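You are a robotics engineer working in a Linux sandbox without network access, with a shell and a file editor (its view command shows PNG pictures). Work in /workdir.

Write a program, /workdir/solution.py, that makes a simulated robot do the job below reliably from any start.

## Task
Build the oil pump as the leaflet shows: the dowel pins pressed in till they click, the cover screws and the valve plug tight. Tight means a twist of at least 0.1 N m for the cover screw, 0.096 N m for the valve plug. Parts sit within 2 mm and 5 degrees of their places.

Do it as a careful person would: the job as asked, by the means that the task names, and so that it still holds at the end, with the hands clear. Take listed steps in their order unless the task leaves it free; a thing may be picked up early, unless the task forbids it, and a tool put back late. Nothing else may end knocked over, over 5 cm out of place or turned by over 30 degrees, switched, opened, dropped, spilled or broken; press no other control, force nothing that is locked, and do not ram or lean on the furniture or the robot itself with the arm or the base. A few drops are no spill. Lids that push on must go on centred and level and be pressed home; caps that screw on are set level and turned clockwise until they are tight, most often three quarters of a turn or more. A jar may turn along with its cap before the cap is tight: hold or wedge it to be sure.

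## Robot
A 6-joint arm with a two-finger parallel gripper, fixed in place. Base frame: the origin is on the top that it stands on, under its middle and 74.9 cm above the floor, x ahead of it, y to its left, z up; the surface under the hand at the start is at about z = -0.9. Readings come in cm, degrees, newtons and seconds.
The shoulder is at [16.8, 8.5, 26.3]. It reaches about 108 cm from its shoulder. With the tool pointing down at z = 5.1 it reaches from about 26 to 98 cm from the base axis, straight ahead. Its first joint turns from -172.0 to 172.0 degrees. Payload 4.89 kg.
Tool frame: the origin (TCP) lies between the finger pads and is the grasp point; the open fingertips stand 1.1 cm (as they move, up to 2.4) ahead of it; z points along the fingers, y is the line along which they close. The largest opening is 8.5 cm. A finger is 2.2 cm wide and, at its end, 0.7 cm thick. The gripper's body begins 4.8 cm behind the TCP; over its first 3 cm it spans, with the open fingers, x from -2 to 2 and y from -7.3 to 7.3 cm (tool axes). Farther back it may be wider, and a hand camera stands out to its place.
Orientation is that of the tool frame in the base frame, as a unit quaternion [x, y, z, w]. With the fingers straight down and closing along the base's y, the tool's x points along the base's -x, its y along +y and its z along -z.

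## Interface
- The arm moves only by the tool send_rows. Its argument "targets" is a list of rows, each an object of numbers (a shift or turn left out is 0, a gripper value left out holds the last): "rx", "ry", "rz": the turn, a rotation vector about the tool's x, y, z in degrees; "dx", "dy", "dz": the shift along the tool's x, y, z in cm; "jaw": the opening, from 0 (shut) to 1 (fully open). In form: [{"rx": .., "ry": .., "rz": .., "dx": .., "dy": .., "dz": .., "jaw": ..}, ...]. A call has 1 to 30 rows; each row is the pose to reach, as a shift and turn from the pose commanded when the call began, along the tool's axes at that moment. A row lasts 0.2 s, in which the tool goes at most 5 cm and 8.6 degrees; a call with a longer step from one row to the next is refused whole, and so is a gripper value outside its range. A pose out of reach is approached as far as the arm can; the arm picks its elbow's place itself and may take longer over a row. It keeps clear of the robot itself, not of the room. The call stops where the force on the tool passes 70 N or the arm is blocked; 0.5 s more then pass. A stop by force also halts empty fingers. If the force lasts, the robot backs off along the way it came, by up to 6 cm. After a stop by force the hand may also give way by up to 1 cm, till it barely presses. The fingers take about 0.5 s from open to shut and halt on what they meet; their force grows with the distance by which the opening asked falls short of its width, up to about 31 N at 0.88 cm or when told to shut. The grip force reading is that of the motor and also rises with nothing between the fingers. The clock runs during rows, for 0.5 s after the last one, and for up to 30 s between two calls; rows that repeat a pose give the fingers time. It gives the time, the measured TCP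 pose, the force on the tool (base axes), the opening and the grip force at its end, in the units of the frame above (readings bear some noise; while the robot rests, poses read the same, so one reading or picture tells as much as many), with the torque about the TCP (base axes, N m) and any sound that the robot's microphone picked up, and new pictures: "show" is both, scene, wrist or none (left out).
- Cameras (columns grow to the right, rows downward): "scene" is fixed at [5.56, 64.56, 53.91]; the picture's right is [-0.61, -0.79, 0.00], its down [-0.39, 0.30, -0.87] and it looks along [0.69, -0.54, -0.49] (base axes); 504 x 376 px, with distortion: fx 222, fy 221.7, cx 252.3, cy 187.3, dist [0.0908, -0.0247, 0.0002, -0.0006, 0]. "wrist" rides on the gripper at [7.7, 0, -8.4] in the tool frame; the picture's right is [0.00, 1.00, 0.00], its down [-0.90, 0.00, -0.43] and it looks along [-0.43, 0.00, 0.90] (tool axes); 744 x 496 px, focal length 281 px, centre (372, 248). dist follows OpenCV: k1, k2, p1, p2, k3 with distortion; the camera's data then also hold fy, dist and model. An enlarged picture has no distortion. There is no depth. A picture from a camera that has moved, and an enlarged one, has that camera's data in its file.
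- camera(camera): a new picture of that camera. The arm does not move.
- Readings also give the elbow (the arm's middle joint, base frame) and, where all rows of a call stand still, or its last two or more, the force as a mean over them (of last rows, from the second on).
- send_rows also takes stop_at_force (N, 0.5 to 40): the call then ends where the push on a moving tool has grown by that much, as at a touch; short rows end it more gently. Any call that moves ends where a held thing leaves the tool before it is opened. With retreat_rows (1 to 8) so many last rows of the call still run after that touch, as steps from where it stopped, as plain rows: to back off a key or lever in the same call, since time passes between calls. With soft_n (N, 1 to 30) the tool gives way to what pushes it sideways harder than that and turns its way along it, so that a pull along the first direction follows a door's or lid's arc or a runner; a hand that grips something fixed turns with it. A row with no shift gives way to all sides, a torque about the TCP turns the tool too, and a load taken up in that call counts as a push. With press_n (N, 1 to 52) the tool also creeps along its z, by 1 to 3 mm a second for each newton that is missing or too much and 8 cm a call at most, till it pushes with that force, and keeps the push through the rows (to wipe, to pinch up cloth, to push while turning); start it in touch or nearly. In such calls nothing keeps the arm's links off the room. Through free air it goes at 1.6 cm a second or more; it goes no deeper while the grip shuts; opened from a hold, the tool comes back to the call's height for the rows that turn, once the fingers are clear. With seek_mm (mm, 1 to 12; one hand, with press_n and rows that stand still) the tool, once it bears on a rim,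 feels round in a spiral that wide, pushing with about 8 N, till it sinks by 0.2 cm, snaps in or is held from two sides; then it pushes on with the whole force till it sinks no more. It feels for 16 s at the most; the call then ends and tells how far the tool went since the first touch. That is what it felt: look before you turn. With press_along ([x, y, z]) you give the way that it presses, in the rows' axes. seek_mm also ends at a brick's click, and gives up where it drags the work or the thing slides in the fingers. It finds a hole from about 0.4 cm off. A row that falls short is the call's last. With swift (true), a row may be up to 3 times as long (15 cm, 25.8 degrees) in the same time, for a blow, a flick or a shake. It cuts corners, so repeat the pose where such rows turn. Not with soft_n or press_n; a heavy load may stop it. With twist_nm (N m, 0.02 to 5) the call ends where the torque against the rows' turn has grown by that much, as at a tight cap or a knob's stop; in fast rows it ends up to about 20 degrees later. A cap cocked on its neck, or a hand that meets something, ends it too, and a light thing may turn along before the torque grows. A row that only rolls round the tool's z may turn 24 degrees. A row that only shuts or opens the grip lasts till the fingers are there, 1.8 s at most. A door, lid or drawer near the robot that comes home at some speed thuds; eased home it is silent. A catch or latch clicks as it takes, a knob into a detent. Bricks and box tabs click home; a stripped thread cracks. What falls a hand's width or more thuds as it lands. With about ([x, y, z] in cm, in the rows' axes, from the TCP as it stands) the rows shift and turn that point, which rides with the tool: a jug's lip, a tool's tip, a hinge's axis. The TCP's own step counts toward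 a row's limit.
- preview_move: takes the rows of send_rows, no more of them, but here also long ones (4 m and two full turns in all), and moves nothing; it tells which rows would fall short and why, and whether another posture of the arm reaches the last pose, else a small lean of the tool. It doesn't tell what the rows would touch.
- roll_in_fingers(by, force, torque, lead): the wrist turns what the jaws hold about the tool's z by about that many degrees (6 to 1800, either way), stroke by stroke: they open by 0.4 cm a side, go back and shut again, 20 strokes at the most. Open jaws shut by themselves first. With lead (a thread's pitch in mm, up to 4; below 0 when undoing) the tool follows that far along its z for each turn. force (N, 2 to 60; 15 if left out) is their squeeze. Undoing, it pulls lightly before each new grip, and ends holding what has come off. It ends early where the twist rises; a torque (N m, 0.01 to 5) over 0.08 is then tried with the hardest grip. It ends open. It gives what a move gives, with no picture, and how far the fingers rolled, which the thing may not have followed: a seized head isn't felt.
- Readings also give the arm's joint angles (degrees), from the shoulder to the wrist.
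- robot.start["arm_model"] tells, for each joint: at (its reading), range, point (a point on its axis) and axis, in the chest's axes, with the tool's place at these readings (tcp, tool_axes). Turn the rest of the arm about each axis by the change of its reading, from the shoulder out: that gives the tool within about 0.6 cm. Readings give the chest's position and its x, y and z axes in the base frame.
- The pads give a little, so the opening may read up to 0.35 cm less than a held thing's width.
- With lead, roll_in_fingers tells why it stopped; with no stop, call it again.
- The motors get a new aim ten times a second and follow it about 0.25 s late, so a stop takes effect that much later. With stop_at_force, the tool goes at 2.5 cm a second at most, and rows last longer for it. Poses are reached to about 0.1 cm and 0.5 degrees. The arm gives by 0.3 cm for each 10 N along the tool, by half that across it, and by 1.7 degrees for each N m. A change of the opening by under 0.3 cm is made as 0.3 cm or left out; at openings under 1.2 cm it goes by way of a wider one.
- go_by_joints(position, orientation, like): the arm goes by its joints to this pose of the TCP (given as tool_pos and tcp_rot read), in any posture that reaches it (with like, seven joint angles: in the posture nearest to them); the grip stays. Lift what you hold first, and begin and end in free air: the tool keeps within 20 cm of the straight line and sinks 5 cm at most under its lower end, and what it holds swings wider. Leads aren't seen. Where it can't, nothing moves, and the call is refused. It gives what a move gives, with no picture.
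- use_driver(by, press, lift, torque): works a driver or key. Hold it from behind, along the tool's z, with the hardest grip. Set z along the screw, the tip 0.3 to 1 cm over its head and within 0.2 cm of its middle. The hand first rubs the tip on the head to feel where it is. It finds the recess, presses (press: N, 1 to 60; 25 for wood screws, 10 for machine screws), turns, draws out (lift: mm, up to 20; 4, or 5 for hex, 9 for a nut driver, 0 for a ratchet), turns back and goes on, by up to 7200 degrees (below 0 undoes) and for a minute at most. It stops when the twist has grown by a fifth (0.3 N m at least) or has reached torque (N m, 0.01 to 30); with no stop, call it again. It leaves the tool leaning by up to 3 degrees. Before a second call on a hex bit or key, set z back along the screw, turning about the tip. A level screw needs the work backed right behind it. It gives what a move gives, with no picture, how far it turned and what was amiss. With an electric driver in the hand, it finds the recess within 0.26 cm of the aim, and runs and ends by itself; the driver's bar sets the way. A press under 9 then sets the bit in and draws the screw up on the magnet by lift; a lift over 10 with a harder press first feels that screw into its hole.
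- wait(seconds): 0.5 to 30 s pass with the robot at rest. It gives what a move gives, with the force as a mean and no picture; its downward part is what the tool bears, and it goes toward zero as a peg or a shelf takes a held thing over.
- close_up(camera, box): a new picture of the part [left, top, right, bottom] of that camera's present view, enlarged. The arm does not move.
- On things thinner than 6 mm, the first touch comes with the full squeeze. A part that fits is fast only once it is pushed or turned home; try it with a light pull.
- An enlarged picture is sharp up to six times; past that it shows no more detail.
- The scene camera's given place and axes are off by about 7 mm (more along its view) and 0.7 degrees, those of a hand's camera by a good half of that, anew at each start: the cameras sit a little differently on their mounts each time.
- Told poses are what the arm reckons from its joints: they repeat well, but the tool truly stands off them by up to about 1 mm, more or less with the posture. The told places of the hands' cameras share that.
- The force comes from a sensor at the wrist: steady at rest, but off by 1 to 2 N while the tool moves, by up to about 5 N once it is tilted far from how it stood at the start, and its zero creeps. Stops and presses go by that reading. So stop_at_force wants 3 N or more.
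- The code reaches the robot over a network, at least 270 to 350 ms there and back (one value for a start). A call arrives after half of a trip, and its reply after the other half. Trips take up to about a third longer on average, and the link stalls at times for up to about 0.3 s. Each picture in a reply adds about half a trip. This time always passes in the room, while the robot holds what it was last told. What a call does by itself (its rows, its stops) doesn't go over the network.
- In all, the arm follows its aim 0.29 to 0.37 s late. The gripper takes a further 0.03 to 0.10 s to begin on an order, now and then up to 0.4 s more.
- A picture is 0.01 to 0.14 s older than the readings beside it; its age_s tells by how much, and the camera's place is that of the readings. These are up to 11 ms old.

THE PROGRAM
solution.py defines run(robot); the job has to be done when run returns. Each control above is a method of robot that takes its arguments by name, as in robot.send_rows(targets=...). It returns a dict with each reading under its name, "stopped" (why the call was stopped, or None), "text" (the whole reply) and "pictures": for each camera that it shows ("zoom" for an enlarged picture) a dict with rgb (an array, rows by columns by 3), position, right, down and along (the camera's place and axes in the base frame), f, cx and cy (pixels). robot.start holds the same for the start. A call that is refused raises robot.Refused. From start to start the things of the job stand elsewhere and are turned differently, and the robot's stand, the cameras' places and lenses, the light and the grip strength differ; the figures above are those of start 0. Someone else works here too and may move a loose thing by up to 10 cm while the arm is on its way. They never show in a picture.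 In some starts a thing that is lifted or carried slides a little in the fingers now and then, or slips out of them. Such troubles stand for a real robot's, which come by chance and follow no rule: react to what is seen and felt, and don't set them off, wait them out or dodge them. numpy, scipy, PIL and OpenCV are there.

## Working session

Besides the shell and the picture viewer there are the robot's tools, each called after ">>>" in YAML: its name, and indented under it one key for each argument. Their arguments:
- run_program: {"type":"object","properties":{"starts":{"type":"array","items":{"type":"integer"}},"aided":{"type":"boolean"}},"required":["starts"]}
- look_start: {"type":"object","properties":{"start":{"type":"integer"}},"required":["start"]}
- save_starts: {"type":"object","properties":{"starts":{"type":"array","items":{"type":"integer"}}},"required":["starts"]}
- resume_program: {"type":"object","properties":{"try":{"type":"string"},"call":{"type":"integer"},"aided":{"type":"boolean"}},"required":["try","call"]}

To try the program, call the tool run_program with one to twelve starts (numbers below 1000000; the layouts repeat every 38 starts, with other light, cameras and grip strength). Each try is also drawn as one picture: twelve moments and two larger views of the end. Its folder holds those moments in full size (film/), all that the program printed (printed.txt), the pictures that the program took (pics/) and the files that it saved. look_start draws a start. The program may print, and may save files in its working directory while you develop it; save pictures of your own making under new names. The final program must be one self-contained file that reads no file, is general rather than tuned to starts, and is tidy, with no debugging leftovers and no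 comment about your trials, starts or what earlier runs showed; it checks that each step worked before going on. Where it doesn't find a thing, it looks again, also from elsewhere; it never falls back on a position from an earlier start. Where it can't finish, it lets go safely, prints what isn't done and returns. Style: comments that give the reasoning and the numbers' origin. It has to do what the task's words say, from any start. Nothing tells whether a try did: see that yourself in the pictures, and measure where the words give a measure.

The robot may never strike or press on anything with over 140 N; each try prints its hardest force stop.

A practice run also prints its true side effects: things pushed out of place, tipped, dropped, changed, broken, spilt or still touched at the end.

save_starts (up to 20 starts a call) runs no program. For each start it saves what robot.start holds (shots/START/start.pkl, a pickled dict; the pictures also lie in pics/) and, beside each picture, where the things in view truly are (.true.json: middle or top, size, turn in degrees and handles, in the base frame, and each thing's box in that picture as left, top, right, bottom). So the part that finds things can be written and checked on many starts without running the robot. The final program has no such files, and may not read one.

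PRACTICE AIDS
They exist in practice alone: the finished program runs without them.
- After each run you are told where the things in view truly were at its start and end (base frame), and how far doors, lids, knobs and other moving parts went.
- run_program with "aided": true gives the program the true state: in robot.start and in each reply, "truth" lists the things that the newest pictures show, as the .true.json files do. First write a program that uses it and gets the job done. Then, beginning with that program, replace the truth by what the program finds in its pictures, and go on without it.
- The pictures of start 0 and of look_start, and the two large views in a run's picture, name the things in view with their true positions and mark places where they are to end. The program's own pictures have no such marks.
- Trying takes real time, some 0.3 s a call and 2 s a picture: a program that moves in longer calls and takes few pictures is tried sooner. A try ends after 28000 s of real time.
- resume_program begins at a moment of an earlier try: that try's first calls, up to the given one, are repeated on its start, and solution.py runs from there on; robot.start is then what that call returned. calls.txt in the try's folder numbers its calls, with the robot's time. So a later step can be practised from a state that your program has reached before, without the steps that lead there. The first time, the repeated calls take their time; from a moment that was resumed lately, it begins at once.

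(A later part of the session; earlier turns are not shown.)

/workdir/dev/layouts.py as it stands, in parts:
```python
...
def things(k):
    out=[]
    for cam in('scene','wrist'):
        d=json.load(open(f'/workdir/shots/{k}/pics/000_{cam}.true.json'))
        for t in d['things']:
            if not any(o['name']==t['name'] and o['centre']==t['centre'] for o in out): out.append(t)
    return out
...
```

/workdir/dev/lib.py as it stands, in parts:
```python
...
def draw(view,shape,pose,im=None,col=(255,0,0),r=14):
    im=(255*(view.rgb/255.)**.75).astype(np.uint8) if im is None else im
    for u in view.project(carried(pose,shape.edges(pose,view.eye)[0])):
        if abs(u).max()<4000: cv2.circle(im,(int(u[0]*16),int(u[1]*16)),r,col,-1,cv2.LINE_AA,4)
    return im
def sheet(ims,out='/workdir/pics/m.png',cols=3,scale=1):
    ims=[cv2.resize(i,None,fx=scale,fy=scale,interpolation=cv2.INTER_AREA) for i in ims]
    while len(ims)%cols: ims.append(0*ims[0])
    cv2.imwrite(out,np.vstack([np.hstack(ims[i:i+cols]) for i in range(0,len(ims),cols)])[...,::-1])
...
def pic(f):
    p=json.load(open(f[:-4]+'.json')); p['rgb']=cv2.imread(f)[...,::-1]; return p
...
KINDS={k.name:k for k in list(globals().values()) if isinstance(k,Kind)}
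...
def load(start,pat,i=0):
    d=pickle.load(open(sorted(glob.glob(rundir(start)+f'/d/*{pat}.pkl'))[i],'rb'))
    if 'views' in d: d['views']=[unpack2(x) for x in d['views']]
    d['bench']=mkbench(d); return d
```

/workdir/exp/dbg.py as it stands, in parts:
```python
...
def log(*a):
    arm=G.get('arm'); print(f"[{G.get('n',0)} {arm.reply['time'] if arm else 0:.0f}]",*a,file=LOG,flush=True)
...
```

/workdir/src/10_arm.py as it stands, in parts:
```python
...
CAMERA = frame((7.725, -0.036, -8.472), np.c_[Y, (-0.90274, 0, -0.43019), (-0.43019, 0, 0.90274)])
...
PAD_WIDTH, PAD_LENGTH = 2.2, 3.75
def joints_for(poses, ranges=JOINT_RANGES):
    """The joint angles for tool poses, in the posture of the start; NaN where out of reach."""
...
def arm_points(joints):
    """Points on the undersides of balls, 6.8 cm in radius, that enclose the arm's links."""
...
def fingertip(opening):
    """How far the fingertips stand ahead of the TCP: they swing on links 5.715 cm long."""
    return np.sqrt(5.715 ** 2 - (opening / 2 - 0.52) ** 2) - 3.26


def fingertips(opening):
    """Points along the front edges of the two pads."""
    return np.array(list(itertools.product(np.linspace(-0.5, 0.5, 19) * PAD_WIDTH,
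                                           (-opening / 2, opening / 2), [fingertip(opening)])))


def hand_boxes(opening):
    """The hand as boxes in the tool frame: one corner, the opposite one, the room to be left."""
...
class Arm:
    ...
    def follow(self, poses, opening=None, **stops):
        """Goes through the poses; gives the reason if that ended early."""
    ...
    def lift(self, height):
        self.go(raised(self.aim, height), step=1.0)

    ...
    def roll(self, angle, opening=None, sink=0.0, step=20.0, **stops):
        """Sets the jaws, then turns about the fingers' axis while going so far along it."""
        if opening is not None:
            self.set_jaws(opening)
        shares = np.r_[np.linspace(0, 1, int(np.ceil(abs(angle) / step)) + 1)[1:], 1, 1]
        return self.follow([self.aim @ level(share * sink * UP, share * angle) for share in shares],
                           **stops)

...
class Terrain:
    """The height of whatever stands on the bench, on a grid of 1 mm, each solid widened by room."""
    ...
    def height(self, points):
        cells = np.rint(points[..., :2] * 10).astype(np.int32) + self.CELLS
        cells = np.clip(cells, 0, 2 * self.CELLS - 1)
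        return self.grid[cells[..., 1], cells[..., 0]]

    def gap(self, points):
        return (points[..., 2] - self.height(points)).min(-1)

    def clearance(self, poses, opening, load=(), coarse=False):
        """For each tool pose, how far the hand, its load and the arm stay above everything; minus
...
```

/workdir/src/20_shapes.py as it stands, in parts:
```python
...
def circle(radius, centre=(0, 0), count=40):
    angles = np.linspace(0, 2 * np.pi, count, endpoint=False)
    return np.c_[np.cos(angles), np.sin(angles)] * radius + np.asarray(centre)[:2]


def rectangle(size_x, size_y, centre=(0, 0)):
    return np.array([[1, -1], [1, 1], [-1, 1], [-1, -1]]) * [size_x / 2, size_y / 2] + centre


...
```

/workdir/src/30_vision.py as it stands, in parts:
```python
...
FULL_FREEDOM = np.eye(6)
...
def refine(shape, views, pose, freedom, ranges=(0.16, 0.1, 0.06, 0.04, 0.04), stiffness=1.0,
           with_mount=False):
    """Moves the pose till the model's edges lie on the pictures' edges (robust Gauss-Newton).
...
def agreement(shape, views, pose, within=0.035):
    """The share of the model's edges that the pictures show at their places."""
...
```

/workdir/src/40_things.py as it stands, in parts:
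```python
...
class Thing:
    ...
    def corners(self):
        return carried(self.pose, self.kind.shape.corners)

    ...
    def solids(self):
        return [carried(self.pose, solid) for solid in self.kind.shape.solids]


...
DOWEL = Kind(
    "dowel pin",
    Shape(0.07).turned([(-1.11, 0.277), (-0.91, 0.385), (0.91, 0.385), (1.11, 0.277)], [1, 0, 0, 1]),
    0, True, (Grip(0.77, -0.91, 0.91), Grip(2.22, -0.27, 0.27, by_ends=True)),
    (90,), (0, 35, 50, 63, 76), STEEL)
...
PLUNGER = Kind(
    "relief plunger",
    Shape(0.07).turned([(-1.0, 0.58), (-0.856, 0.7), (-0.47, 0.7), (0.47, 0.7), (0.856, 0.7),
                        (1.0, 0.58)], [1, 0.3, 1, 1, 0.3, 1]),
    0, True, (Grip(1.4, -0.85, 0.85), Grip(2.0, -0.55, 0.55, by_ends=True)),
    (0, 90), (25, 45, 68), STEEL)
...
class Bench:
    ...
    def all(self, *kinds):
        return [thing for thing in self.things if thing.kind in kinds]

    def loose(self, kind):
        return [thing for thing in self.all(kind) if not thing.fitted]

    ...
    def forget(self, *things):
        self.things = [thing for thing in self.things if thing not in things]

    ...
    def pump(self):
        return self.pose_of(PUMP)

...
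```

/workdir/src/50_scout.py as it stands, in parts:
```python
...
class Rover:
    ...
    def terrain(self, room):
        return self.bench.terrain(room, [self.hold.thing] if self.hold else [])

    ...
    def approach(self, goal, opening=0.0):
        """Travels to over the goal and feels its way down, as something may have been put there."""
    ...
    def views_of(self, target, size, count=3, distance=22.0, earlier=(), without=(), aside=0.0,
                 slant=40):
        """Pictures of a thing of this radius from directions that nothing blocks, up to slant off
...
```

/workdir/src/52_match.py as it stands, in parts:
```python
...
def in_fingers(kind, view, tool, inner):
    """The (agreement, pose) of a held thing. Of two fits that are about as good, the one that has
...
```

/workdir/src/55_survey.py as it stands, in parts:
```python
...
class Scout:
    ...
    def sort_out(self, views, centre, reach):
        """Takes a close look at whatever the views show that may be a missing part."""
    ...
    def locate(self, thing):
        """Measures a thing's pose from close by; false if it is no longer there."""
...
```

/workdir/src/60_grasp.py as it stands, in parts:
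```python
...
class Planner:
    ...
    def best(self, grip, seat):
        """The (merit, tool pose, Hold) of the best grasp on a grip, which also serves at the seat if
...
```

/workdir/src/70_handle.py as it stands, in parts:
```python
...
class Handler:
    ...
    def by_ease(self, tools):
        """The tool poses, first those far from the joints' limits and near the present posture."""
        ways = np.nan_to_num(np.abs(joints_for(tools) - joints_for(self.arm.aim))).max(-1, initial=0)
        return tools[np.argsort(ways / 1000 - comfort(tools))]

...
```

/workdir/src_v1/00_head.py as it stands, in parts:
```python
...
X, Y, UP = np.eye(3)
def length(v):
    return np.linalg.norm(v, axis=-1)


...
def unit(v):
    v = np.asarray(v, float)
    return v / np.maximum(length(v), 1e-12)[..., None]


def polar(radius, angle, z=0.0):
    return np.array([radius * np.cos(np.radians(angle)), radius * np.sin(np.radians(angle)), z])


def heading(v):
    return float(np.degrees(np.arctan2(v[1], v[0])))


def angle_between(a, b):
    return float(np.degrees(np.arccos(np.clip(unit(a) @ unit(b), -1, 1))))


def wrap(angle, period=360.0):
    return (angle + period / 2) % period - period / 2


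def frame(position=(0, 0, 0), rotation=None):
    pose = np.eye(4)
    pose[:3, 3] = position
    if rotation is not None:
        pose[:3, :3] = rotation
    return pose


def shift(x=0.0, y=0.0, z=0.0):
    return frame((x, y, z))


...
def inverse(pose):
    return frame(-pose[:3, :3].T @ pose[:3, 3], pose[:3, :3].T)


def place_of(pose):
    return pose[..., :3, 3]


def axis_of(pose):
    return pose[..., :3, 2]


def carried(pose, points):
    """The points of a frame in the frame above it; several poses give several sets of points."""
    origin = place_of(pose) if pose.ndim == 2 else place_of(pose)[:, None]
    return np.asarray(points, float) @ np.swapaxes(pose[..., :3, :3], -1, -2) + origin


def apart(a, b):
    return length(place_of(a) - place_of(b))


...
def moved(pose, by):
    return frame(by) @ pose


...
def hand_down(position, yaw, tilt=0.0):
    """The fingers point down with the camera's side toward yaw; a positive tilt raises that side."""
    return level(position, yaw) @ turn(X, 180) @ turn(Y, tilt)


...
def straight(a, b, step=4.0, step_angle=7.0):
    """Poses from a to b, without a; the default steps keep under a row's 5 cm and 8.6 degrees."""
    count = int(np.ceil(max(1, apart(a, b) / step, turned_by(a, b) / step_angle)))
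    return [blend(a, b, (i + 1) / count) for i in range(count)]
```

```bash
cd /workdir; ls runs/035_start37/pics/*wrist.png | head -4; cat > dev/g2.py <<'E'
exec(open('/workdir/dev/lib.py').read())
f=sorted(glob.glob('/workdir/runs/035_start37/pics/*wrist.png'))[2]; p=pic(f); S=4
im=cv2.resize((255*(p['rgb']/255.)**.5).astype(np.uint8),None,fx=S,fy=S,interpolation=cv2.INTER_CUBIC)
d=load('035_start37','0298_locate'); C=CAMERA@d['mount']
def pr(P):
    l=carried(inverse(C),P); return (np.array([p['cx'],p['cy']])+p['f']*l[:,:2]/l[:,2:])*S
tip=fingertip(0)
for c,x,col in ((.8,tip-4.52),1.95,(255,0,0)),((2.6,tip-5.17),1.35,(0,255,0)),((5.72,-6.58),1.35,(0,255,0)),((1.32,-7.78),1.95,(255,0,0)):
    P=np.c_[np.full(40,x),circle(.6,c)]; cv2.polylines(im,[np.int32(pr(P))],True,col,1)
for a,b,r in hand_boxes(0)[:4]:
    P=np.array([(b[0],a[1],a[2]),(b[0],b[1],a[2]),(b[0],b[1],b[2]),(b[0],a[1],b[2])]); cv2.polylines(im,[np.int32(pr(P*(1,-1,1)))],True,(255,255,0),1)
cv2.imwrite('/workdir/pics/m.png',im[250*S:,160*S:584*S,::-1])
E
python3 dev/g2.py
```

```text
runs/035_start37/pics/000_wrist.png
runs/035_start37/pics/004_wrist.png
runs/035_start37/pics/008_wrist.png
runs/035_start37/pics/012_wrist.png
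```

View /workdir/pics/m.png

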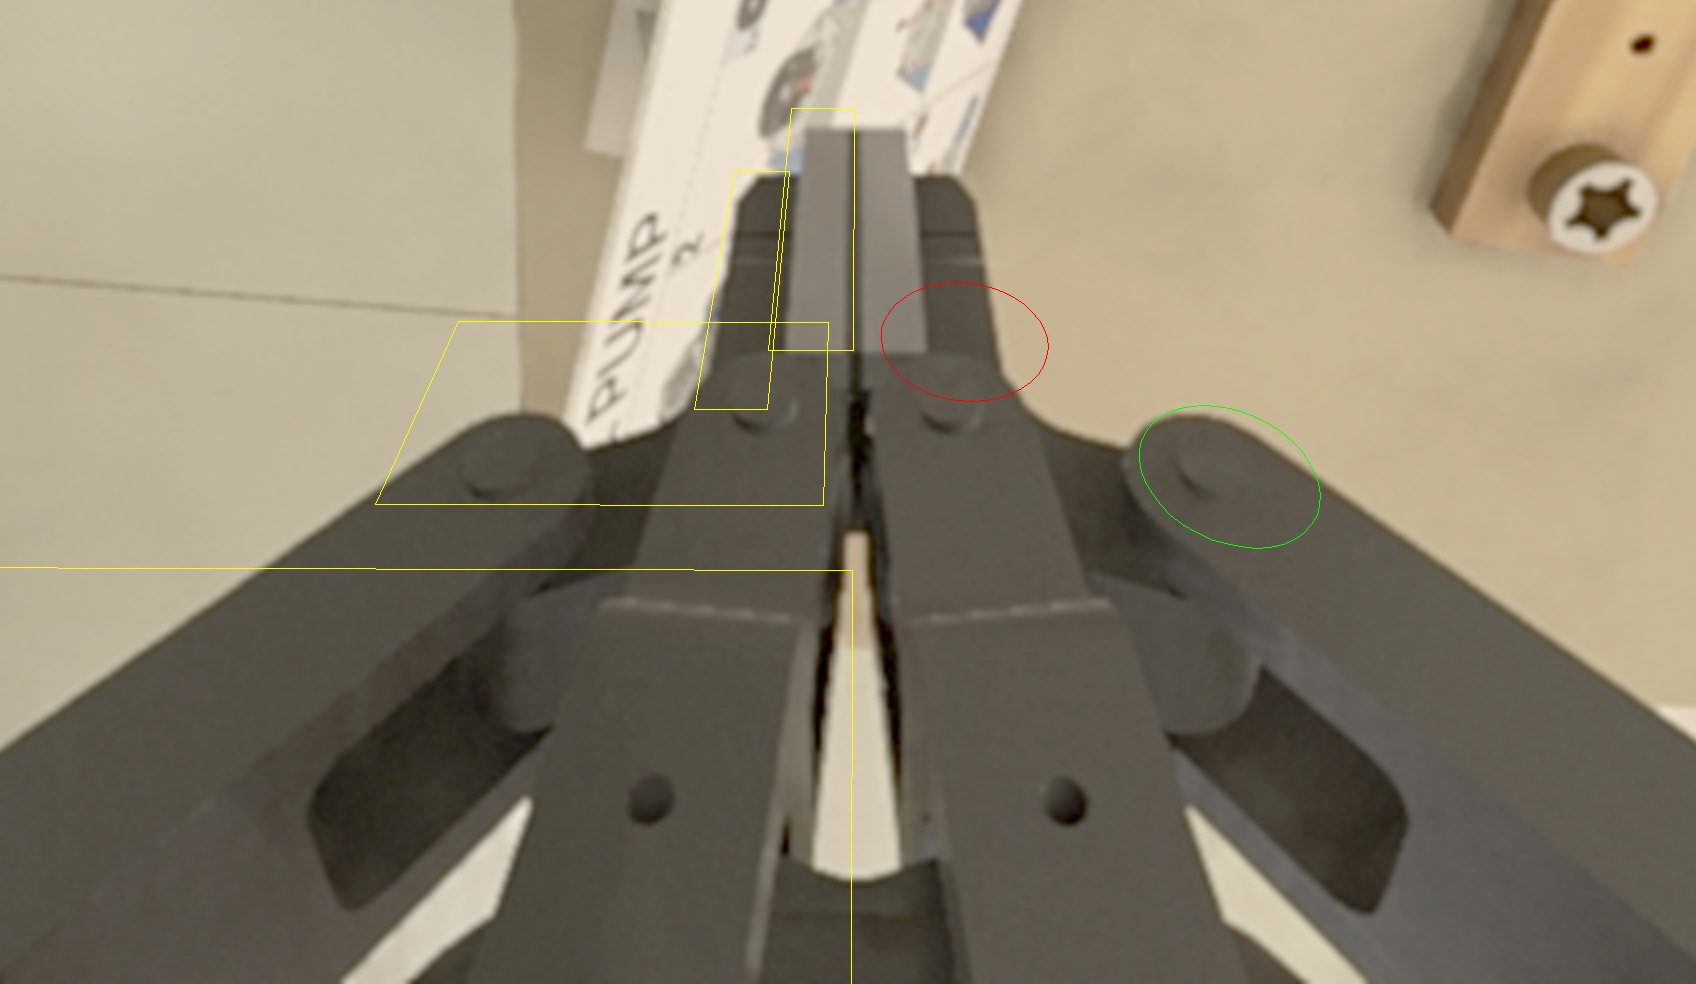

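```bash
cd /workdir; cat > dev/hand2.py <<'E'
def hand_parts(opening):
    """The hand as prisms along the tool's x: the outline in (y, z), the span in x, the room to leave."""
    tip = np.array([opening / 2, fingertip(opening)])
    swing = np.degrees(np.arcsin((tip[0] - 0.52) / 5.715))
    elbow = (3.06, -8.38) + polar(3.21, 29.5 - swing)[:2]
    finger = [(tip + [(0, 0), (0.7, 0), (0.7, -PAD_LENGTH), (0, -PAD_LENGTH)], PAD_WIDTH / 2, 0.0),
              (tip + [(0.7, -0.65), (1.1, -0.65), (1.3, -0.95), (1.3, -4), (0.7, -4)], 0.75, 0.0),
              (np.vstack([tip + [(0.2, -3.9), (1.3, -3.9), (2.95, -4.65)], elbow + [(0.6, 0.3), (0.6, -0.6)], [(3.7,-9.5),(0, -9.5)]]), 1.35, 0.1),
              (np.vstack([tip + [(0,-5.6), (1.6, -5.6)], [(3.7,-7.6),(3.7,-9.5),(0, -9.5)]]), 2.0, 0.1)]
    return ([(outline * (side, 1), (-x, x), room) for outline, x, room in finger for side in (1, -1)]
            + [(rectangle(2.6, 4, (0, -10.2)), (-5.4, 9.7), 0.8), (rectangle(7.4, 10.5, (0, -14.75)), (-3.7, 3.7), 0.5)])
@functools.lru_cache(maxsize=None)
def hand_points(opening, coarse=False):
    pts=[]
    for o,(a,b),room in hand_parts(opening):
        o=o+room*np.sign(o-o.mean(0)); st=99 if coarse else min(.55+3*room,1.9)
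        rim=np.vstack([np.linspace(p,q,int(np.ceil(length(q-p)/st)),endpoint=False) for p,q in zip(o,np.roll(o,-1,0))])
        for x in np.linspace(a-room,b+room,int(np.ceil((b-a)/st))+1): pts.append(np.c_[np.full(len(rim),x),rim])
    return np.vstack(pts+[fingertips(opening)])
E
sed -i 's/^rng=/exec(open("\/workdir\/dev\/hand2.py").read())\nrng=/; s/N=60000/N=400000/' dev/g1.py; python3 dev/g1.py
```

```text
035_start37 0298_locate dowel pin [ 6.9   1.89 -4.82]
91783 [-0.89 -0.84 -0.81 -0.78 -0.76]
160846 [0.03 0.05 0.06 0.07 0.13]
035_start37 0674_locate dowel pin [ 6.82  2.73 -4.81]
92927 [-0.11 -0.11 -0.08 -0.08 -0.05]
160860 [0.26 0.28 0.31 0.31 0.34]
  w 2.22 room 0 6 inside 0.05 skew [ 9.71  0.   -7.55] tilt 10 toward 19 y [ 0.87  0.47 -0.16] minskew 10.0
  w 2.22 room 0.1 4 inside 0.05 skew [ 9.71  0.   -7.55] tilt 10 toward 19 y [ 0.87  0.47 -0.16] minskew 11.0
  w 2.22 room 0.2 2 inside 0.05 skew [ 9.71  0.   -7.55] tilt 10 toward 19 y [ 0.87  0.47 -0.16] minskew 12.0
  w 2.22 room 0.3 1 inside 0.03 skew [-9.95  0.    9.84] tilt 10 toward 11 y [-0.97 -0.18  0.17] minskew 14.0
035_start37 0791_locate dowel pin [ 6.74  3.75 -4.82]
93383 [0.19 0.2  0.23 0.24 0.33]
  w 0.77 room 0 3 inside 0.02 skew [0. 0. 0.] tilt 15 toward 107 y [ 0.31 -0.92  0.25] minskew 0.0
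161002 [0.32 0.32 0.32 0.32 0.33]
  w 2.22 room 0 114 inside 0.19 skew [7.34 0.   9.58] tilt 19 toward 87 y [ 0.99  0.13 -0.06] minskew 5.0
  w 2.22 room 0.1 70 inside 0.19 skew [7.34 0.   9.58] tilt 19 toward 87 y [ 0.99  0.13 -0.06] minskew 5.0
  w 2.22 room 0.2 51 inside 0.19 skew [7.34 0.   9.58] tilt 19 toward 87 y [ 0.99  0.13 -0.06] minskew 6.0
  w 2.22 room 0.3 29 inside 0.12 skew [-6.73 -0.    8.58] tilt 22 toward 92 y [-0.99 -0.14  0.04] minskew 6.0
  w 2.22 room 0.5 8 inside 0.04 skew [-10.66   0.    -4.02] tilt 10 toward 20 y [-0.91 -0.38  0.17] minskew 11.0
035_start13 1035_locate relief plunger [ 4.88  2.25 -4.22]
143155 [0.43 0.43 0.63 0.63 0.77]
  w 1.4 room 0 18 inside 0.16 skew [0. 0. 0.] tilt 46 toward 63 y [-0.89  0.46  0.  ] minskew 0.0
  w 1.4 room 0.1 10 inside 0.15 skew [-0. -0.  0.] tilt 44 toward 60 y [-0.87  0.5   0.  ] minskew 0.0
  w 1.4 room 0.2 1 inside 0.01 skew [-0. -0.  0.] tilt 26 toward 62 y [-0.88  0.47  0.  ] minskew 0.0
  w 1.4 room 0.3 1 inside 0.01 skew [-0. -0.  0.] tilt 26 toward 62 y [-0.88  0.47  0.  ] minskew 0.0
0 []
035_start13 1138_locate relief plunger [ 4.91  1.87 -4.22]
143210 [-1.34 -1.34 -1.33 -1.28 -1.19]
0 []
```

```bash
cd /workdir; cat > dev/g3.py <<'E'
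exec(open('/workdir/dev/lib.py').read())
exec(open("/workdir/dev/hand2.py").read())
d=load('035_start37','0791_locate'); b=d['bench']; k=KINDS[d['kind']]; th=min(b.loose(k),key=lambda t:apart(t.pose,d['pose'])); th.pose=d['pose']
t=b.terrain(0,[th]); P=inverse(b.pump)
for x in b.things: print(x.kind.name,place_of(P@x.pose),end='; ')
print()
for lean in (20,30,45,55,62):
  for side in (1,-1):
    lw=b.pump[:3,:3]@polar(1,109); T=hand_down(place_of(th.pose),heading(side*lw),-side*lean)@shift(-side*.0,0,.1-fingertip(2.22))
    pts=carried(T,hand_points(2.6)); g=pts[:,2]-t.height(pts); i=g.argmin(); j=joints_for(T)
    print(lean,side,g[i].round(2),hand_points(2.6)[i],carried(P,pts[i]),j.round(0),t.gap(arm_points(j[None])) if np.isfinite(j).all() else '')
E
python3 dev/g3.py
```

```text
pump body [0. 0. 0.]; leaflet [-11.54  29.46  -6.09]; rotor block [-20.64   0.84  -5.92]; screw block [25.22 -1.02 -6.03]; screwdriver stand [17.91 14.57 -6.05]; screwdriver [17.95 14.56 -0.42]; grease tub [-46.21  42.52  -6.02]; relief spring [26.99 14.27 -4.96]; valve plug [29.11  8.65 -4.97]; outer rotor [-0.01 -0.01 -1.26]; cover [-6.74 18.23 -5.96]; dowel pin [39.08 -4.1  -5.58]; dowel pin [ 6.74  3.75 -4.82]; relief plunger [-1.24 -4.03 -4.22]; cover screw [ 30.39 -10.53  -5.62]; inner rotor [ 0.31 -0.   -1.25]; cover screw [ 27.57 -21.88  -5.66]; cover screw [ 4.74  6.88 -5.2 ]; 
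20 1 -0.37 [-0.73 -4.35 -2.15] [ 2.35  3.13 -0.37] [-75.  37. 113. 149.  70. -95.] [3.1]
20 -1 -0.37 [ 0.73  4.35 -2.15] [ 2.35  3.13 -0.37] [-75.  37. 113. 149.  70.  85.] [3.1]
30 1 -0.22 [-1.45 -4.35 -2.15] [ 2.31  3.26 -0.22] [ -79.   39.  114.  148.   60. -100.] [-4.14]
30 -1 -0.22 [ 1.45  4.35 -2.15] [ 2.31  3.26 -0.22] [-79.  39. 114. 148.  60.  80.] [-4.14]
45 1 -0.43 [1.1 1.3 2.4] [ 7.73  4.85 -5.65] [ -85.   42.  114.  142.   47. -110.] [-10.73]
45 -1 -0.43 [-1.1  1.3  2.4] [ 5.27  4.01 -5.65] [-85.  42. 114. 142.  47.  70.] [-10.73]
55 1 -1.83 [10.5  2.1 -7.4] [ 4.17 17.66 -7.85] [ -88.   45.  112.  134.   39. -119.] [-13.83]
55 -1 -0.55 [-1.1  1.3  2.4] [ 5.33  3.86 -5.77] [-88.  45. 112. 134.  39.  61.] [-13.83]
62 1 -3.51 [10.5  2.1 -7.4] [ 4.32 17.21 -9.53] [ -90.   48.  110.  126.   34. -127.] [-15.28]
62 -1 -0.61 [-1.1  -1.65  2.4 ] [ 8.15  4.71 -5.83] [-90.  48. 110. 126.  34.  53.] [-15.28]
```

```bash
cd /workdir; cat > exp/x1.py <<'E'
exec(open("/workdir/dev/hand2.py").read(),Terrain.clearance.__globals__)
def drag(s,th,hd,step,lean,over,lean_hd=None,dist=2.5,depth=.2):
    arm=s.arm; H=s.handler
    way=polar(1,hd); lw=polar(1,hd if lean_hd is None else lean_hd)
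    c=th.corners(); mid=c.mean(0); T=[]
    for side in (1,-1):
        tool=hand_down(mid,heading(side*lw),-side*lean)@shift(side*(1.1-over))
        q=carried(inverse(tool),np.vstack([a+(b-a)*np.linspace(0,1,12)[:,None,None] for so in th.solids() for a,b in [(so[:len(so)//2],so[len(so)//2:])]]).reshape(-1,3))
        q=q[(abs(q[:,0])<1.1)&(abs(q[:,1])<.7)]
        T.append(tool@shift(z=q[:,2].min()-fingertip(0)))
    T=np.array(T); cl=s.bench.terrain(0.1,[th]).clearance(T,0)
    if cl.max()<0.1: log('no room',cl); return
    tool=H.by_ease(T[cl>.1])[0]
    s.rover.approach(moved(tool,1*UP)); bias=arm.reply['ft_force'][2]
    arm.follow(straight(arm.aim,moved(tool,-depth*UP),.15)+[moved(tool,-depth*UP)]); z0=place_of(arm.pose-tool)[2]; F=np.array(arm.reply['ft_force'])
    arm.follow(straight(arm.aim,moved(arm.aim,dist*way),step))
    arm.lift(3); p=th.pose; th.pose=moved(p,way*1.5); ok=s.scout.locate(th)
    if not ok:
        s.bench.forget(th); s.scout.sort_out(s.rover.views_of(place_of(p),11,3,30.),frame(place_of(p)),(16,16)); n=s.bench.things[-1]
        if n.kind is th.kind: th.pose=n.pose; s.bench.things[-1]=th
    m=place_of(th.pose-p)
    log(f'DRAG {th.kind.name} step{step} lean{lean} over{over} skew{wrap(hd-heading(axis_of(p)),180):.0f} z{z0:.2f} F{F[2]-bias:.1f} ->',ok,f'along {m@way:.2f} aside {m@np.cross(UP,way):.2f} tilt {angle_between(axis_of(th.pose),UP):.0f} turn {wrap(heading(axis_of(th.pose))-heading(axis_of(p)),180):.0f}')
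def trial(s):
    ax=lambda t:heading(axis_of(t.pose))%180
    d=min(s.bench.loose(DOWEL),key=lambda t:apart(t.pose,s.bench.pump)); x=heading(s.bench.pump[:3,0]); s.scout.locate(d)
    for lean,over,lh,step in (14,.4,79,1),(14,.4,79,2):
        with suppress(Setback): drag(s,d,x+100,step,lean,over,x+lh,2)
    d=max(s.bench.loose(DOWEL),key=lambda t:apart(t.pose,s.bench.pump)); s.scout.locate(d)
    for a,step,lean,over in (90,.5,0,.7),(-90,.5,8,.7),(90,.5,16,.7),(-90,2.5,8,.7),(90,2.5,16,.7),(-90,1,24,.7):
        with suppress(Setback): drag(s,d,ax(d)+a,step,lean,over)
    p=s.bench.loose(PLUNGER)[0]; out=heading(-s.bench.pump[:3,1])
    for step,lean,over in (.3,8,-.1),(.3,14,-.1):
        with suppress(Setback): drag(s,p,out,step,lean,over)
E
```

```text
(no output)
```

>>> resume_program:
  try: "035_start37"
  call: 289

```text
start 37: the program ran to its end; ended at 693 s after 173 calls; force stops 0; side effects: none; picture: runs/038_start37/film.png
truly, at the start (base frame, cm): outer rotor middle [44.6, -77.7, 3.6], turned 106.0 degrees; inner rotor middle [55.0, -54.9, 0.8], turned -52.0 degrees; pump cover middle [26.8, -60.6, 1.0], turned 99.0 degrees; relief spring middle [30.9, -26.5, 0.6], turned 176.0 degrees; dowel pin middle [43.5, -46.4, 0.8], turned 26.0 degrees; cover screw middle [55.7, -22.8, 0.0], turned 11.0 degrees; cover screw middle [38.6, -48.6, 0.4], turned 130.0 degrees; cover screw middle [67.1, -25.5, 0.0], turned 103.0 degrees; valve plug middle [36.5, -24.3, 0.6], turned -44.0 degrees; stubby screwdriver middle [30.3, -35.6, 5.2], turned -175.0 degrees; screwdriver stand middle [30.7, -35.5, 1.7], turned 90.0 degrees; leaflet middle [7.3, -63.4, 12.8], turned 80.0 degrees; screw block middle [46.2, -28.0, 0.4], turned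 91.0 degrees
truly, at the end (base frame, cm): outer rotor middle [45.5, -53.3, 4.3], turned 90.0 degrees; inner rotor middle [45.5, -53.0, 4.2], turned 91.0 degrees; pump cover middle [26.8, -60.6, 1.0], turned 99.0 degrees; relief plunger middle [51.1, -54.7, 1.0], turned -95.0 degrees; relief spring middle [30.9, -26.5, 0.6], turned 176.0 degrees; dowel pin middle [43.6, -46.4, 0.8], turned 25.0 degrees; cover screw middle [55.7, -22.8, 0.0], turned 11.0 degrees; cover screw middle [38.6, -48.6, 0.4], turned 130.0 degrees; cover screw middle [67.1, -25.5, 0.0], turned 103.0 degrees; valve plug middle [36.5, -24.3, 0.6], turned -44.0 degrees; stubby screwdriver middle [30.3, -35.6, 5.2], turned -175.0 degrees; rotor block middle [44.9, -73.9, 1.0], turned 86.0 degrees; screwdriver stand middle [30.7, -35.5, 1.7], turned 90.0 degrees; screw block middle [46.2, -28.0, 0.4], turned 91.0 degrees
The pump is built.
```

```bash
cd /workdir; grep -vE "feel|locate" runs/038_start37/log.txt | cut -c1-180; grep locate runs/038_start37/log.txt | tail -2
```

```text
[289 413] STEP x
[313 450] DRAG dowel pin step1 lean14 over0.4 skew75 z-0.13 F0.2 -> True along -0.07 aside -0.03 tilt 91 turn -0
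[313 450] no room [-5.02 -5.02]
[337 486] DRAG dowel pin step0.5 lean0 over0.7 skew-90 z-0.08 F2.2 -> True along 0.64 aside 0.04 tilt 90 turn -0
[361 524] sort_out (16, 16) ['dowel pin']
[370 536]  examine [ 36.1 -13.4  -5.7] [(0.87, 'dowel pin')] [ 36.11 -13.45  -5.6 ] t89.8 h42 y39.2
[370 536]   still missing []
[370 536] DRAG dowel pin step0.5 lean8 over0.7 skew-90 z-0.20 F-0.9 -> False along 5.56 aside -8.42 tilt 90 turn -0
[385 562] DRAG dowel pin step0.5 lean16 over0.7 skew-90 z-0.11 F3.5 -> True along 0.18 aside 0.00 tilt 91 turn -0
[400 586] DRAG dowel pin step2.5 lean8 over0.7 skew-90 z-0.06 F4.6 -> True along 1.47 aside 0.03 tilt 90 turn -0
[415 612] DRAG dowel pin step2.5 lean16 over0.7 skew-90 z-0.04 F2.9 -> True along 0.21 aside 0.02 tilt 90 turn 0
[430 639] DRAG dowel pin step1 lean24 over0.7 skew-90 z-0.04 F5.5 -> True along 0.19 aside 0.05 tilt 90 turn -0
[445 665] DRAG relief plunger step0.3 lean8 over-0.1 skew36 z-0.07 F4.8 -> True along 1.35 aside -0.17 tilt 92 turn 31
[460 690] DRAG relief plunger step0.3 lean14 over-0.1 skew5 z-0.10 F2.6 -> True along 0.22 aside -0.00 tilt 90 turn -0
[461 693] END cpu 8 MB 218
[445 665]  locate relief plunger True 0.77 [-1.41 -5.37 -4.53] t92.0 h-95 y84.9 moved 0.39
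[460 690]  locate relief plunger True 0.74 [-1.42 -5.59 -4.57] t89.7 h85 y77.0 moved 1.29
```

```bash
cd /workdir; sed -n 103,195p runs/035_start13/log.txt | cut -c1-165 | sed 's/  */ /g'
```

```text
[639 874] STEP tightening the cover screws
[648 885] locate screwdriver True 0.69 [12.99 18.88 -0.41] t0.4 h-1 y-173.4 moved 0.09
[653 885] grasp w3.2 open4.7 lean0 tilt0 cam-0.0 tipmid [0. 0. 1.4]
[657 893] hover [ 0.02 0.02 -0. ] 0.79
[662 903] SETBACK a move ended early: stopped in row 4: the held thing left the tool; the commanded pose is now the measured one
[663 904] STEP tightening the cover screws
[672 914] locate screwdriver False 0.09 [11.62 17.78 2.97] t0.2 h5 y-173.4 moved 0.00
[690 935] locate screwdriver True 0.69 [12.98 18.85 -0.39] t1.4 h-161 y-162.7 moved 0.07
[695 935] grasp w3.2 open4.7 lean0 tilt1 cam0.0 tipmid [0. 0. 1.4]
[699 944] hover [ 0.02 0.03 -0.05] 0.77
[706 956] in hand [ 0.17 -0.01 1.02] [ 1. 3. -1.] 0.71 3.21
[706 956] mark [-0.01 -0.01 0.02] 0.61
[708 958] in hand [ 0. -0. 0.04] [-0. -0. 0.] 0.77 3.21
[708 958] mark [-0.01 -0.01 -0. ] 0.62
[708 958] SETBACK the screwdriver has shifted in the fingers
[722 977] in hand [ 0.01 0.03 -0.01] [-0. -0. -0.] 0.76 3.21
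[722 977] mark [-0.03 0.01 0.04] 0.59
[724 986] feel False [ 0. 0.03 -0.15] F[0.4, -0.6, -0.8] Tz0.02 o3.21 
[726 989] STEP tightening the cover screws
[735 998] locate screwdriver True 0.65 [13.06 18.94 -0.38] t1.4 h103 y-163.3 moved 0.16
[740 998] grasp w3.2 open4.7 lean0 tilt1 cam-0.0 tipmid [0. 0. 1.4]
[744 1007] hover [ 0.01 0.01 -0.04] 0.78
[751 1020] in hand [ 0.03 0.05 -0.05] [-0. -0. 0.] 0.81 3.16
[751 1020] mark [-0. -0.01 0.01] 0.60
[753 1086] ! 916.0 None [ 0.05 3.72 10.27] t179.5 h-21 y-171.4 F[0.9, -0.9, -2.1] Tz-0.01 o3.13 
[756 1089] in hand [ 0. -0.05 0.01] [ 0. -0. -5.] 0.72 3.13
[756 1089] mark [ 0. -0.03 0.04] 0.60
[758 1150] ! 513.0 None [0.1 3.73 9.62] t179.1 h16 y179.5 F[0.4, -0.8, -1.8] Tz0.0 o3.13 
[761 1153] in hand [-0.13 0.02 -0.07] [ 0. 2. -2.] 0.74 3.13
[761 1153] mark [ 0. -0.02 0.05] 0.60
[763 1207] ! 777.0 the twist has grown [-0. 3.76 8.93] t179.1 h41 y-146.9 F[0.4, -0.1, -0.5] Tz-0.38 o3.13 
[768 1215] in hand [ 0.01 0. -0.03] [-0. -0. -2.] 0.74 3.13
[768 1215] mark [-0. -0.01 0.07] 0.69
[770 1280] ! 938.0 None [-2.92 -2.25 9.76] t179.4 h143 y-167.8 F[0.7, -0.5, -2.3] Tz-0.01 o3.13 
[775 1285] in hand [ 0.03 0.02 -0.04] [-0. 0. -1.] 0.74 3.13
[775 1285] mark [ 0.04 -0.04 0.04] 0.65
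[777 1347] ! 704.0 None [-2.93 -2.24 9.58] t179.5 h142 y-170.1 F[1.0, -0.6, -2.1] Tz-0.02 o3.13 
[782 1352] in hand [ 0.01 -0.05 -0.03] [ 0. -0. 0.] 0.74 3.13
[782 1352] mark [ 0. -0.02 0.01] 0.67
[784 1410] ! 260.0 the bit has found no recess [-2.98 -2.02 8.06] t178.3 h128 y-93.3 F[1.7, -0.6, -0.8] Tz-0.02 o3.08 
[789 1418] in hand [-0.15 0.06 -0.39] [ 0. 3. -1.] 0.71 3.08
[789 1418] mark [-0.01 0.01 0.07] 0.70
[791 1420] in hand [ 0.02 -0. -0.04] [ 0. -0. 1.] 0.69 3.08
[791 1420] mark [-0.01 -0. 0.06] 0.70
[791 1420] SETBACK the screwdriver has shifted in the fingers
[805 1440] in hand [ 0.02 0.01 -0.04] [ 0. -0. 1.] 0.70 3.08
[805 1440] mark [-0.02 0.02 -0.01] 0.60
[807 1445] feel True [0.07 0.05 2.5 ] F[1.4, -0.6, -1.6] Tz0.01 o3.08 
[810 1448] in hand [ 0.03 -0.02 -0.05] [ 0. -0. 0.] 0.71 3.08
[810 1448] mark [-0.1 0.01 0. ] 0.48
[812 1457] feel False [ 0.18 0.05 -0.17] F[1.4, -0.3, -1.4] Tz0.02 o3.08 
[814 1460] STEP tightening the cover screws
[823 1470] locate screwdriver False 0.09 [13.02 18.73 -0.51] t0.2 h-133 y-161.7 moved 0.00
[846 1499] sort_out (16, 16) ['screwdriver']
[855 1510] examine [14.7 12. -4.5] [(0.63, 'screwdriver')] [14.7 12.04 -4.57] t81.9 h169 y-105.6
[855 1510] still missing []
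[864 1519] locate screwdriver True 0.64 [14.69 12.02 -4.56] t82.0 h169 y-105.4 moved 0.02
[865 1519] stroke [13.55 12.24 0.14] t180.0 h174 y-96.5 [-0.23 -1.99 0. ]
[869 1528] hover [ 0.02 -0.02 0.01] 0.74
[881 1548] locate screwdriver True 0.65 [14.59 11.35 -4.58] t82.2 h170 y-110.8 moved 0.32
[882 1548] stroke [13.44 11.56 0.21] t180.0 h174 y-96.5 [-0.23 -1.99 0. ]
[886 1559] hover [ 0.02 -0.01 -0.02] 0.73
[898 1579] locate screwdriver True 0.71 [14.42 10.35 -4.62] t82.6 h172 y160.9 moved 0.07
[900 1579] grasp w3.2 open3.8 lean62 tilt21 cam-0.4 tipmid [ 0.18 -0. 2.12]
[904 1587] hover [-0. -0.02 -0.02] 0.75
[920 1615] in hand [-0. 0.03 -0.07] [ 3. 2. -2.] 0.69 3.16
[920 1615] mark None 0.02
[922 1623] feel False [ 0.02 -0.02 -0.04] F[1.9, 0.2, -0.1] Tz0.08 o3.16 
[933 1636] locate screwdriver True 0.69 [13.16 18.95 -0.36] t1.6 h56 y-17.1 moved 0.12
[935 1636] grasp w3.2 open4.7 lean0 tilt2 cam-0.0 tipmid [0. 0. 1.4]
[939 1643] hover [ 0.01 0.02 -0.05] 0.78
[946 1659] in hand [-0.01 -0.03 -0.05] [ 0. -0. 0.] 0.81 3.16
[946 1659] mark [-0. -0.02 0.03] 0.56
[948 1684] ! 3.0 the twist has grown [-3.02 -2.2 9.37] t179.4 h112 y84.7 F[1.5, -0.9, -0.1] Tz0.0 o3.16 
[954 1692] in hand [ 0.01 0.05 -0.04] [-0. -0. -3.] 0.89 3.16
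[954 1692] mark [0. 0.01 0.06] 0.65
[956 1756] ! 481.0 None [ 3.07 -2.33 10.27] t179.5 h29 y-179.2 F[1.0, -1.0, -2.2] Tz0.0 o3.16 
[959 1758] in hand [ 0.02 -0.01 -0.04] [-0. 0. -1.] 0.77 3.16
[959 1758] mark [ 0.02 -0.03 0.09] 0.75
[961 1811] ! 171.0 None [ 3.07 -2.18 10.2 ] t179.9 h-176 y-174.5 F[1.5, -0.7, -1.7] Tz0.01 o3.16 
[964 1813] in hand [0.02 0.01 0.01] [-0. -0. -1.] 0.79 3.16
[964 1813] mark [0.03 0. 0.04] 0.76
[966 1871] ! 171.0 None [ 3.05 -2.19 10.04] t179.6 h-29 y-174.8 F[0.9, -0.9, -1.5] Tz-0.01 o3.16 
[969 1874] in hand [-0.03 -0.06 -0.02] [ 0. -0. -0.] 0.75 3.16
[969 1874] mark [0.02 0.01 0.05] 0.74
[971 1933] ! 474.0 the twist has grown [ 3.03 -2.16 9.36] t179.4 h-73 y-125.9 F[1.3, -0.8, 0.6] Tz-0.01 o3.13 
[986 1953] in hand [0. 0.05 0.02] [-0. -0. -3.] 0.75 3.13
[986 1953] mark [ 0.03 -0. 0.04] 0.58
[988 1962] feel False [-0.02 -0.03 0.05] F[0.9, -0.4, 4.0] Tz0.01 o3.13 
[999 1976] locate screwdriver True 0.73 [13.13 18.87 -0.38] t0.1 h-25 y164.4 moved 0.10
[1008 1987] seated cover screw 0.89 [ 0.03 3.82 -0.01] t0.8 h-121 y-0.0
[1017 1997] seated cover screw 0.83 [-3.14 -2.14 -0.02] t2.6 h-39 y0.0
[1026 2006] seated cover screw 0.83 [ 3.12 -2.18 -0.02] t0.6 h-113 y-0.0
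```

```bash
cd /workdir; grep -n -B4 -A8 "no free way" runs/035_start5/log.txt | cut -c1-150; head -2 runs/035_start5/log.txt | cut -c1-100; cat dev/mock.py
```

```text
215-[1055 2063]    in hand [ 0.03 -0.02  0.02] [-0.  1. -0.] 0.81 1.89
216-[1055 2063]    mark [-0.02  0.05 -0.02] 0.83
217-[1057 2068]    feel True [0.   0.01 0.02] F[-0.8, 0.5, 1.0] Tz-0.01 o1.89 
218-[1068 2080]  seated valve plug 0.83 [ 8.1  -0.03  1.55] t0.4 h153 y59.4
219:[1069 2080] SETBACK there is no free way to a pose
220-[1070 2083] STEP the valve plug
221-[1079 2093]  seated valve plug 0.85 [ 8.1  -0.01  1.54] t0.4 h58 y60.2
222-[1083 2101]    hover [ 0.02 -0.04 -0.03] 0.91
223-[1086 2112]    roll 120  [8.07 0.02 3.99] t17 F[-1.0, 0.4, 0.7] Tz0.01 o1.89 
224-[1090 2126]    roll 120  [8.09 0.01 3.91] t17 F[-1.8, 3.4, 1.4] Tz0.02 o1.89 
225-[1094 2139]    roll 120  [ 8.1  -0.    3.87]  F[-2.6, 3.5, 1.0] Tz0.0 o1.89 
226-[1098 2153]    roll 120  [8.13 0.04 3.83] t17 F[-2.4, 3.6, 1.1] Tz0.01 o1.89 
227-[1102 2164]    roll 120  [ 8.12 -0.    3.77]  F[-2.5, 3.5, 0.9] Tz0.02 o1.89 
[0 0] STEP finding the things
[45 62] calibrated [ 67.83 -11.04   5.07] first [ 0.21 -0.13  0.45] t0.0 h0 y2.7 [-0.04  0.13  0.75]
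exec(open('/workdir/dev/lib.py').read())
class Mock:
    class Refused(Exception): pass
    def __init__(s,k=0):
        s.start=pickle.load(open(f'/workdir/shots/{k}/start.pkl','rb')); s.T=frame(s.start['tool_pos'],Rotation.from_quat(s.start['tcp_rot']).as_matrix()); s.o=8.5; s.n=0
    def rep(s): return dict(tool_pos=place_of(s.T),tcp_rot=Rotation.from_matrix(s.T[:3,:3]).as_quat(),ft_force=[0,0,0],opening=s.o,stopped=None,text='',wrist_torque=[0,0,0])
    def send_rows(s,targets,**kw):
        T0=s.T; assert len(targets)<=30
        for r in targets:
            T=T0@frame([r.get(k,0) for k in('dx','dy','dz')],turn([r.get(k,0) for k in('rx','ry','rz')])[:3,:3])
            assert apart(T,s.T)<=5 and turned_by(T,s.T)<=8.6,(apart(T,s.T),turned_by(T,s.T)); s.T=T; s.o=r.get('jaw',s.o/8.5)*8.5; s.n+=1
        return s.rep()
    def preview_move(s,targets): return dict(text='')
if __name__=='__main__':
    arm=Arm(Mock(1)); b=Bench(); r=Rover(arm,b); arm.go(raised(arm.aim,max(1,38-arm.pose[2,3])))
    for rad,az in ((52,-35),(52,0),(52,35),(66,60),(45,110),(45,-110)):
        r.overlook(polar(rad,az,52),polar(rad+8,az),[az+180]); print(place_of(arm.pose@CAMERA),joints_for(arm.pose),arm.robot.n)
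```

```bash
cd /workdir; cat dev/h1.py; python3 dev/h1.py 035_start13 751 768 789 805 810 946
```

```text
exec(open('/workdir/dev/lib.py').read())
run=sys.argv[1]; ims=[]
for n in sys.argv[2:]:
    d=load(run,f'{int(n):04d}_hand'); k=KINDS[d['kind']]; v=d['views'][0]
    ims.append(draw(v,k.shape,d['tool']@d['inner'],r=20))
sheet([cv2.resize(i,(496,330),interpolation=cv2.INTER_AREA) for i in ims])
```

View /workdir/pics/m.png

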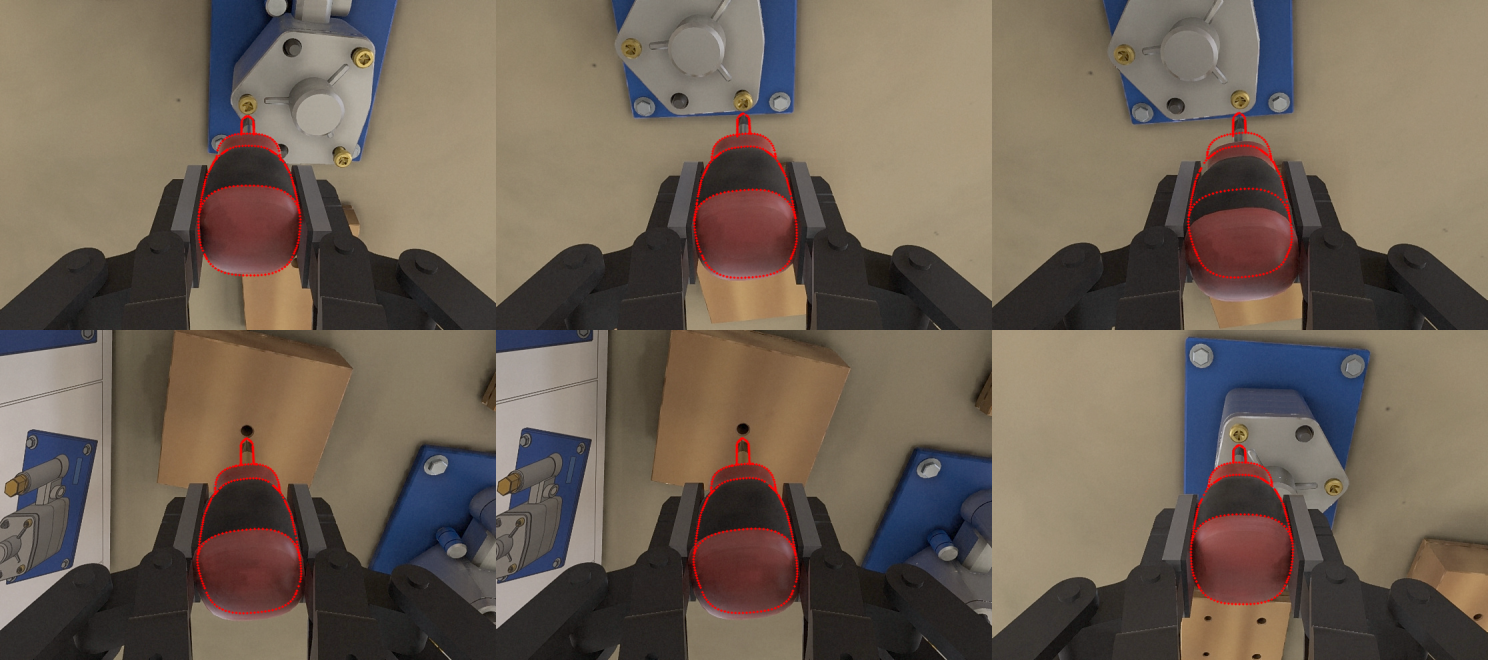

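```bash
cd /workdir; cat > dev/h4.py <<'E'
exec(open('/workdir/dev/lib.py').read())
ims=[]
for n in sys.argv[2:]:
    d=load(sys.argv[1],f'{int(n):04d}_hand'); k=KINDS[d['kind']]; v=d['views'][0]; T=d['tool']
    m,p=in_fingers(k,v,T,d['inner']); print(n,round(m,2),place_of(inverse(T)@p),carried(inverse(T)@p,-4.75*UP)); best=(0,)
    for s in np.arange(-1.6,.7,.3):
        q=moved(p,s*unit(place_of(p)-v.eye)); x,y,z=(inverse(T)@q)[:3,:3]; ac=np.cross(y,unit(carried(inverse(q),v.eye)))
        play=np.array([np.r_[y,0*y],np.r_[0*x,ac],np.r_[0*y,y],np.r_[x,0*x],FULL_FREEDOM[2]])
        q=refine(k.shape,[v],q,play,np.geomspace(.25,.04,8)); a=agreement(k.shape,[v],q); best=max(best,(a,s,q))
        print(f'   {s:.1f} {a:.2f}',place_of(inverse(T)@q),carried(inverse(T)@q,-4.75*UP))
    ims+=[draw(v,k.shape,p,r=10)[130:,222:522],draw(v,k.shape,best[2],r=10)[130:,222:522]]
sheet(ims,cols=4,scale=1.3)
E
python3 dev/h4.py 035_start13 782 805
```

```text
782 0.74 [-0.04 -0.01  3.57] [ 0.06 -0.01  8.32]
   -1.6 0.53 [ 0.67 -0.07  2.12] [ 0.47 -0.03  6.87]
   -1.3 0.56 [ 0.53 -0.06  2.39] [ 0.39 -0.03  7.14]
   -1.0 0.62 [ 0.4  -0.04  2.66] [ 0.31 -0.02  7.41]
   -0.7 0.72 [ 0.27 -0.03  2.93] [ 0.24 -0.02  7.68]
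   -0.4 0.77 [ 0.13 -0.02  3.21] [ 0.16 -0.01  7.96]
   -0.1 0.76 [ 0.   -0.01  3.48] [ 0.08 -0.01  8.23]
   0.2 0.73 [-0.13  0.    3.75] [ 0.01 -0.    8.5 ]
   0.5 0.67 [-0.26  0.01  4.02] [-0.07  0.    8.76]
805 0.69 [-0.15  0.06  3.09] [0.15 0.04 7.83]
   -1.6 0.58 [ 0.58 -0.02  1.66] [0.52 0.01 6.41]
   -1.3 0.59 [0.45 0.   1.92] [0.44 0.01 6.67]
   -1.0 0.67 [0.31 0.01 2.19] [0.37 0.02 6.94]
   -0.7 0.72 [0.17 0.03 2.46] [0.3  0.02 7.21]
   -0.4 0.72 [0.04 0.04 2.73] [0.24 0.03 7.48]
   -0.1 0.70 [-0.1   0.05  3.  ] [0.17 0.03 7.74]
   0.2 0.66 [-0.24  0.06  3.27] [0.11 0.04 8.01]
   0.5 0.61 [-0.38  0.08  3.54] [0.04 0.05 8.27]
```

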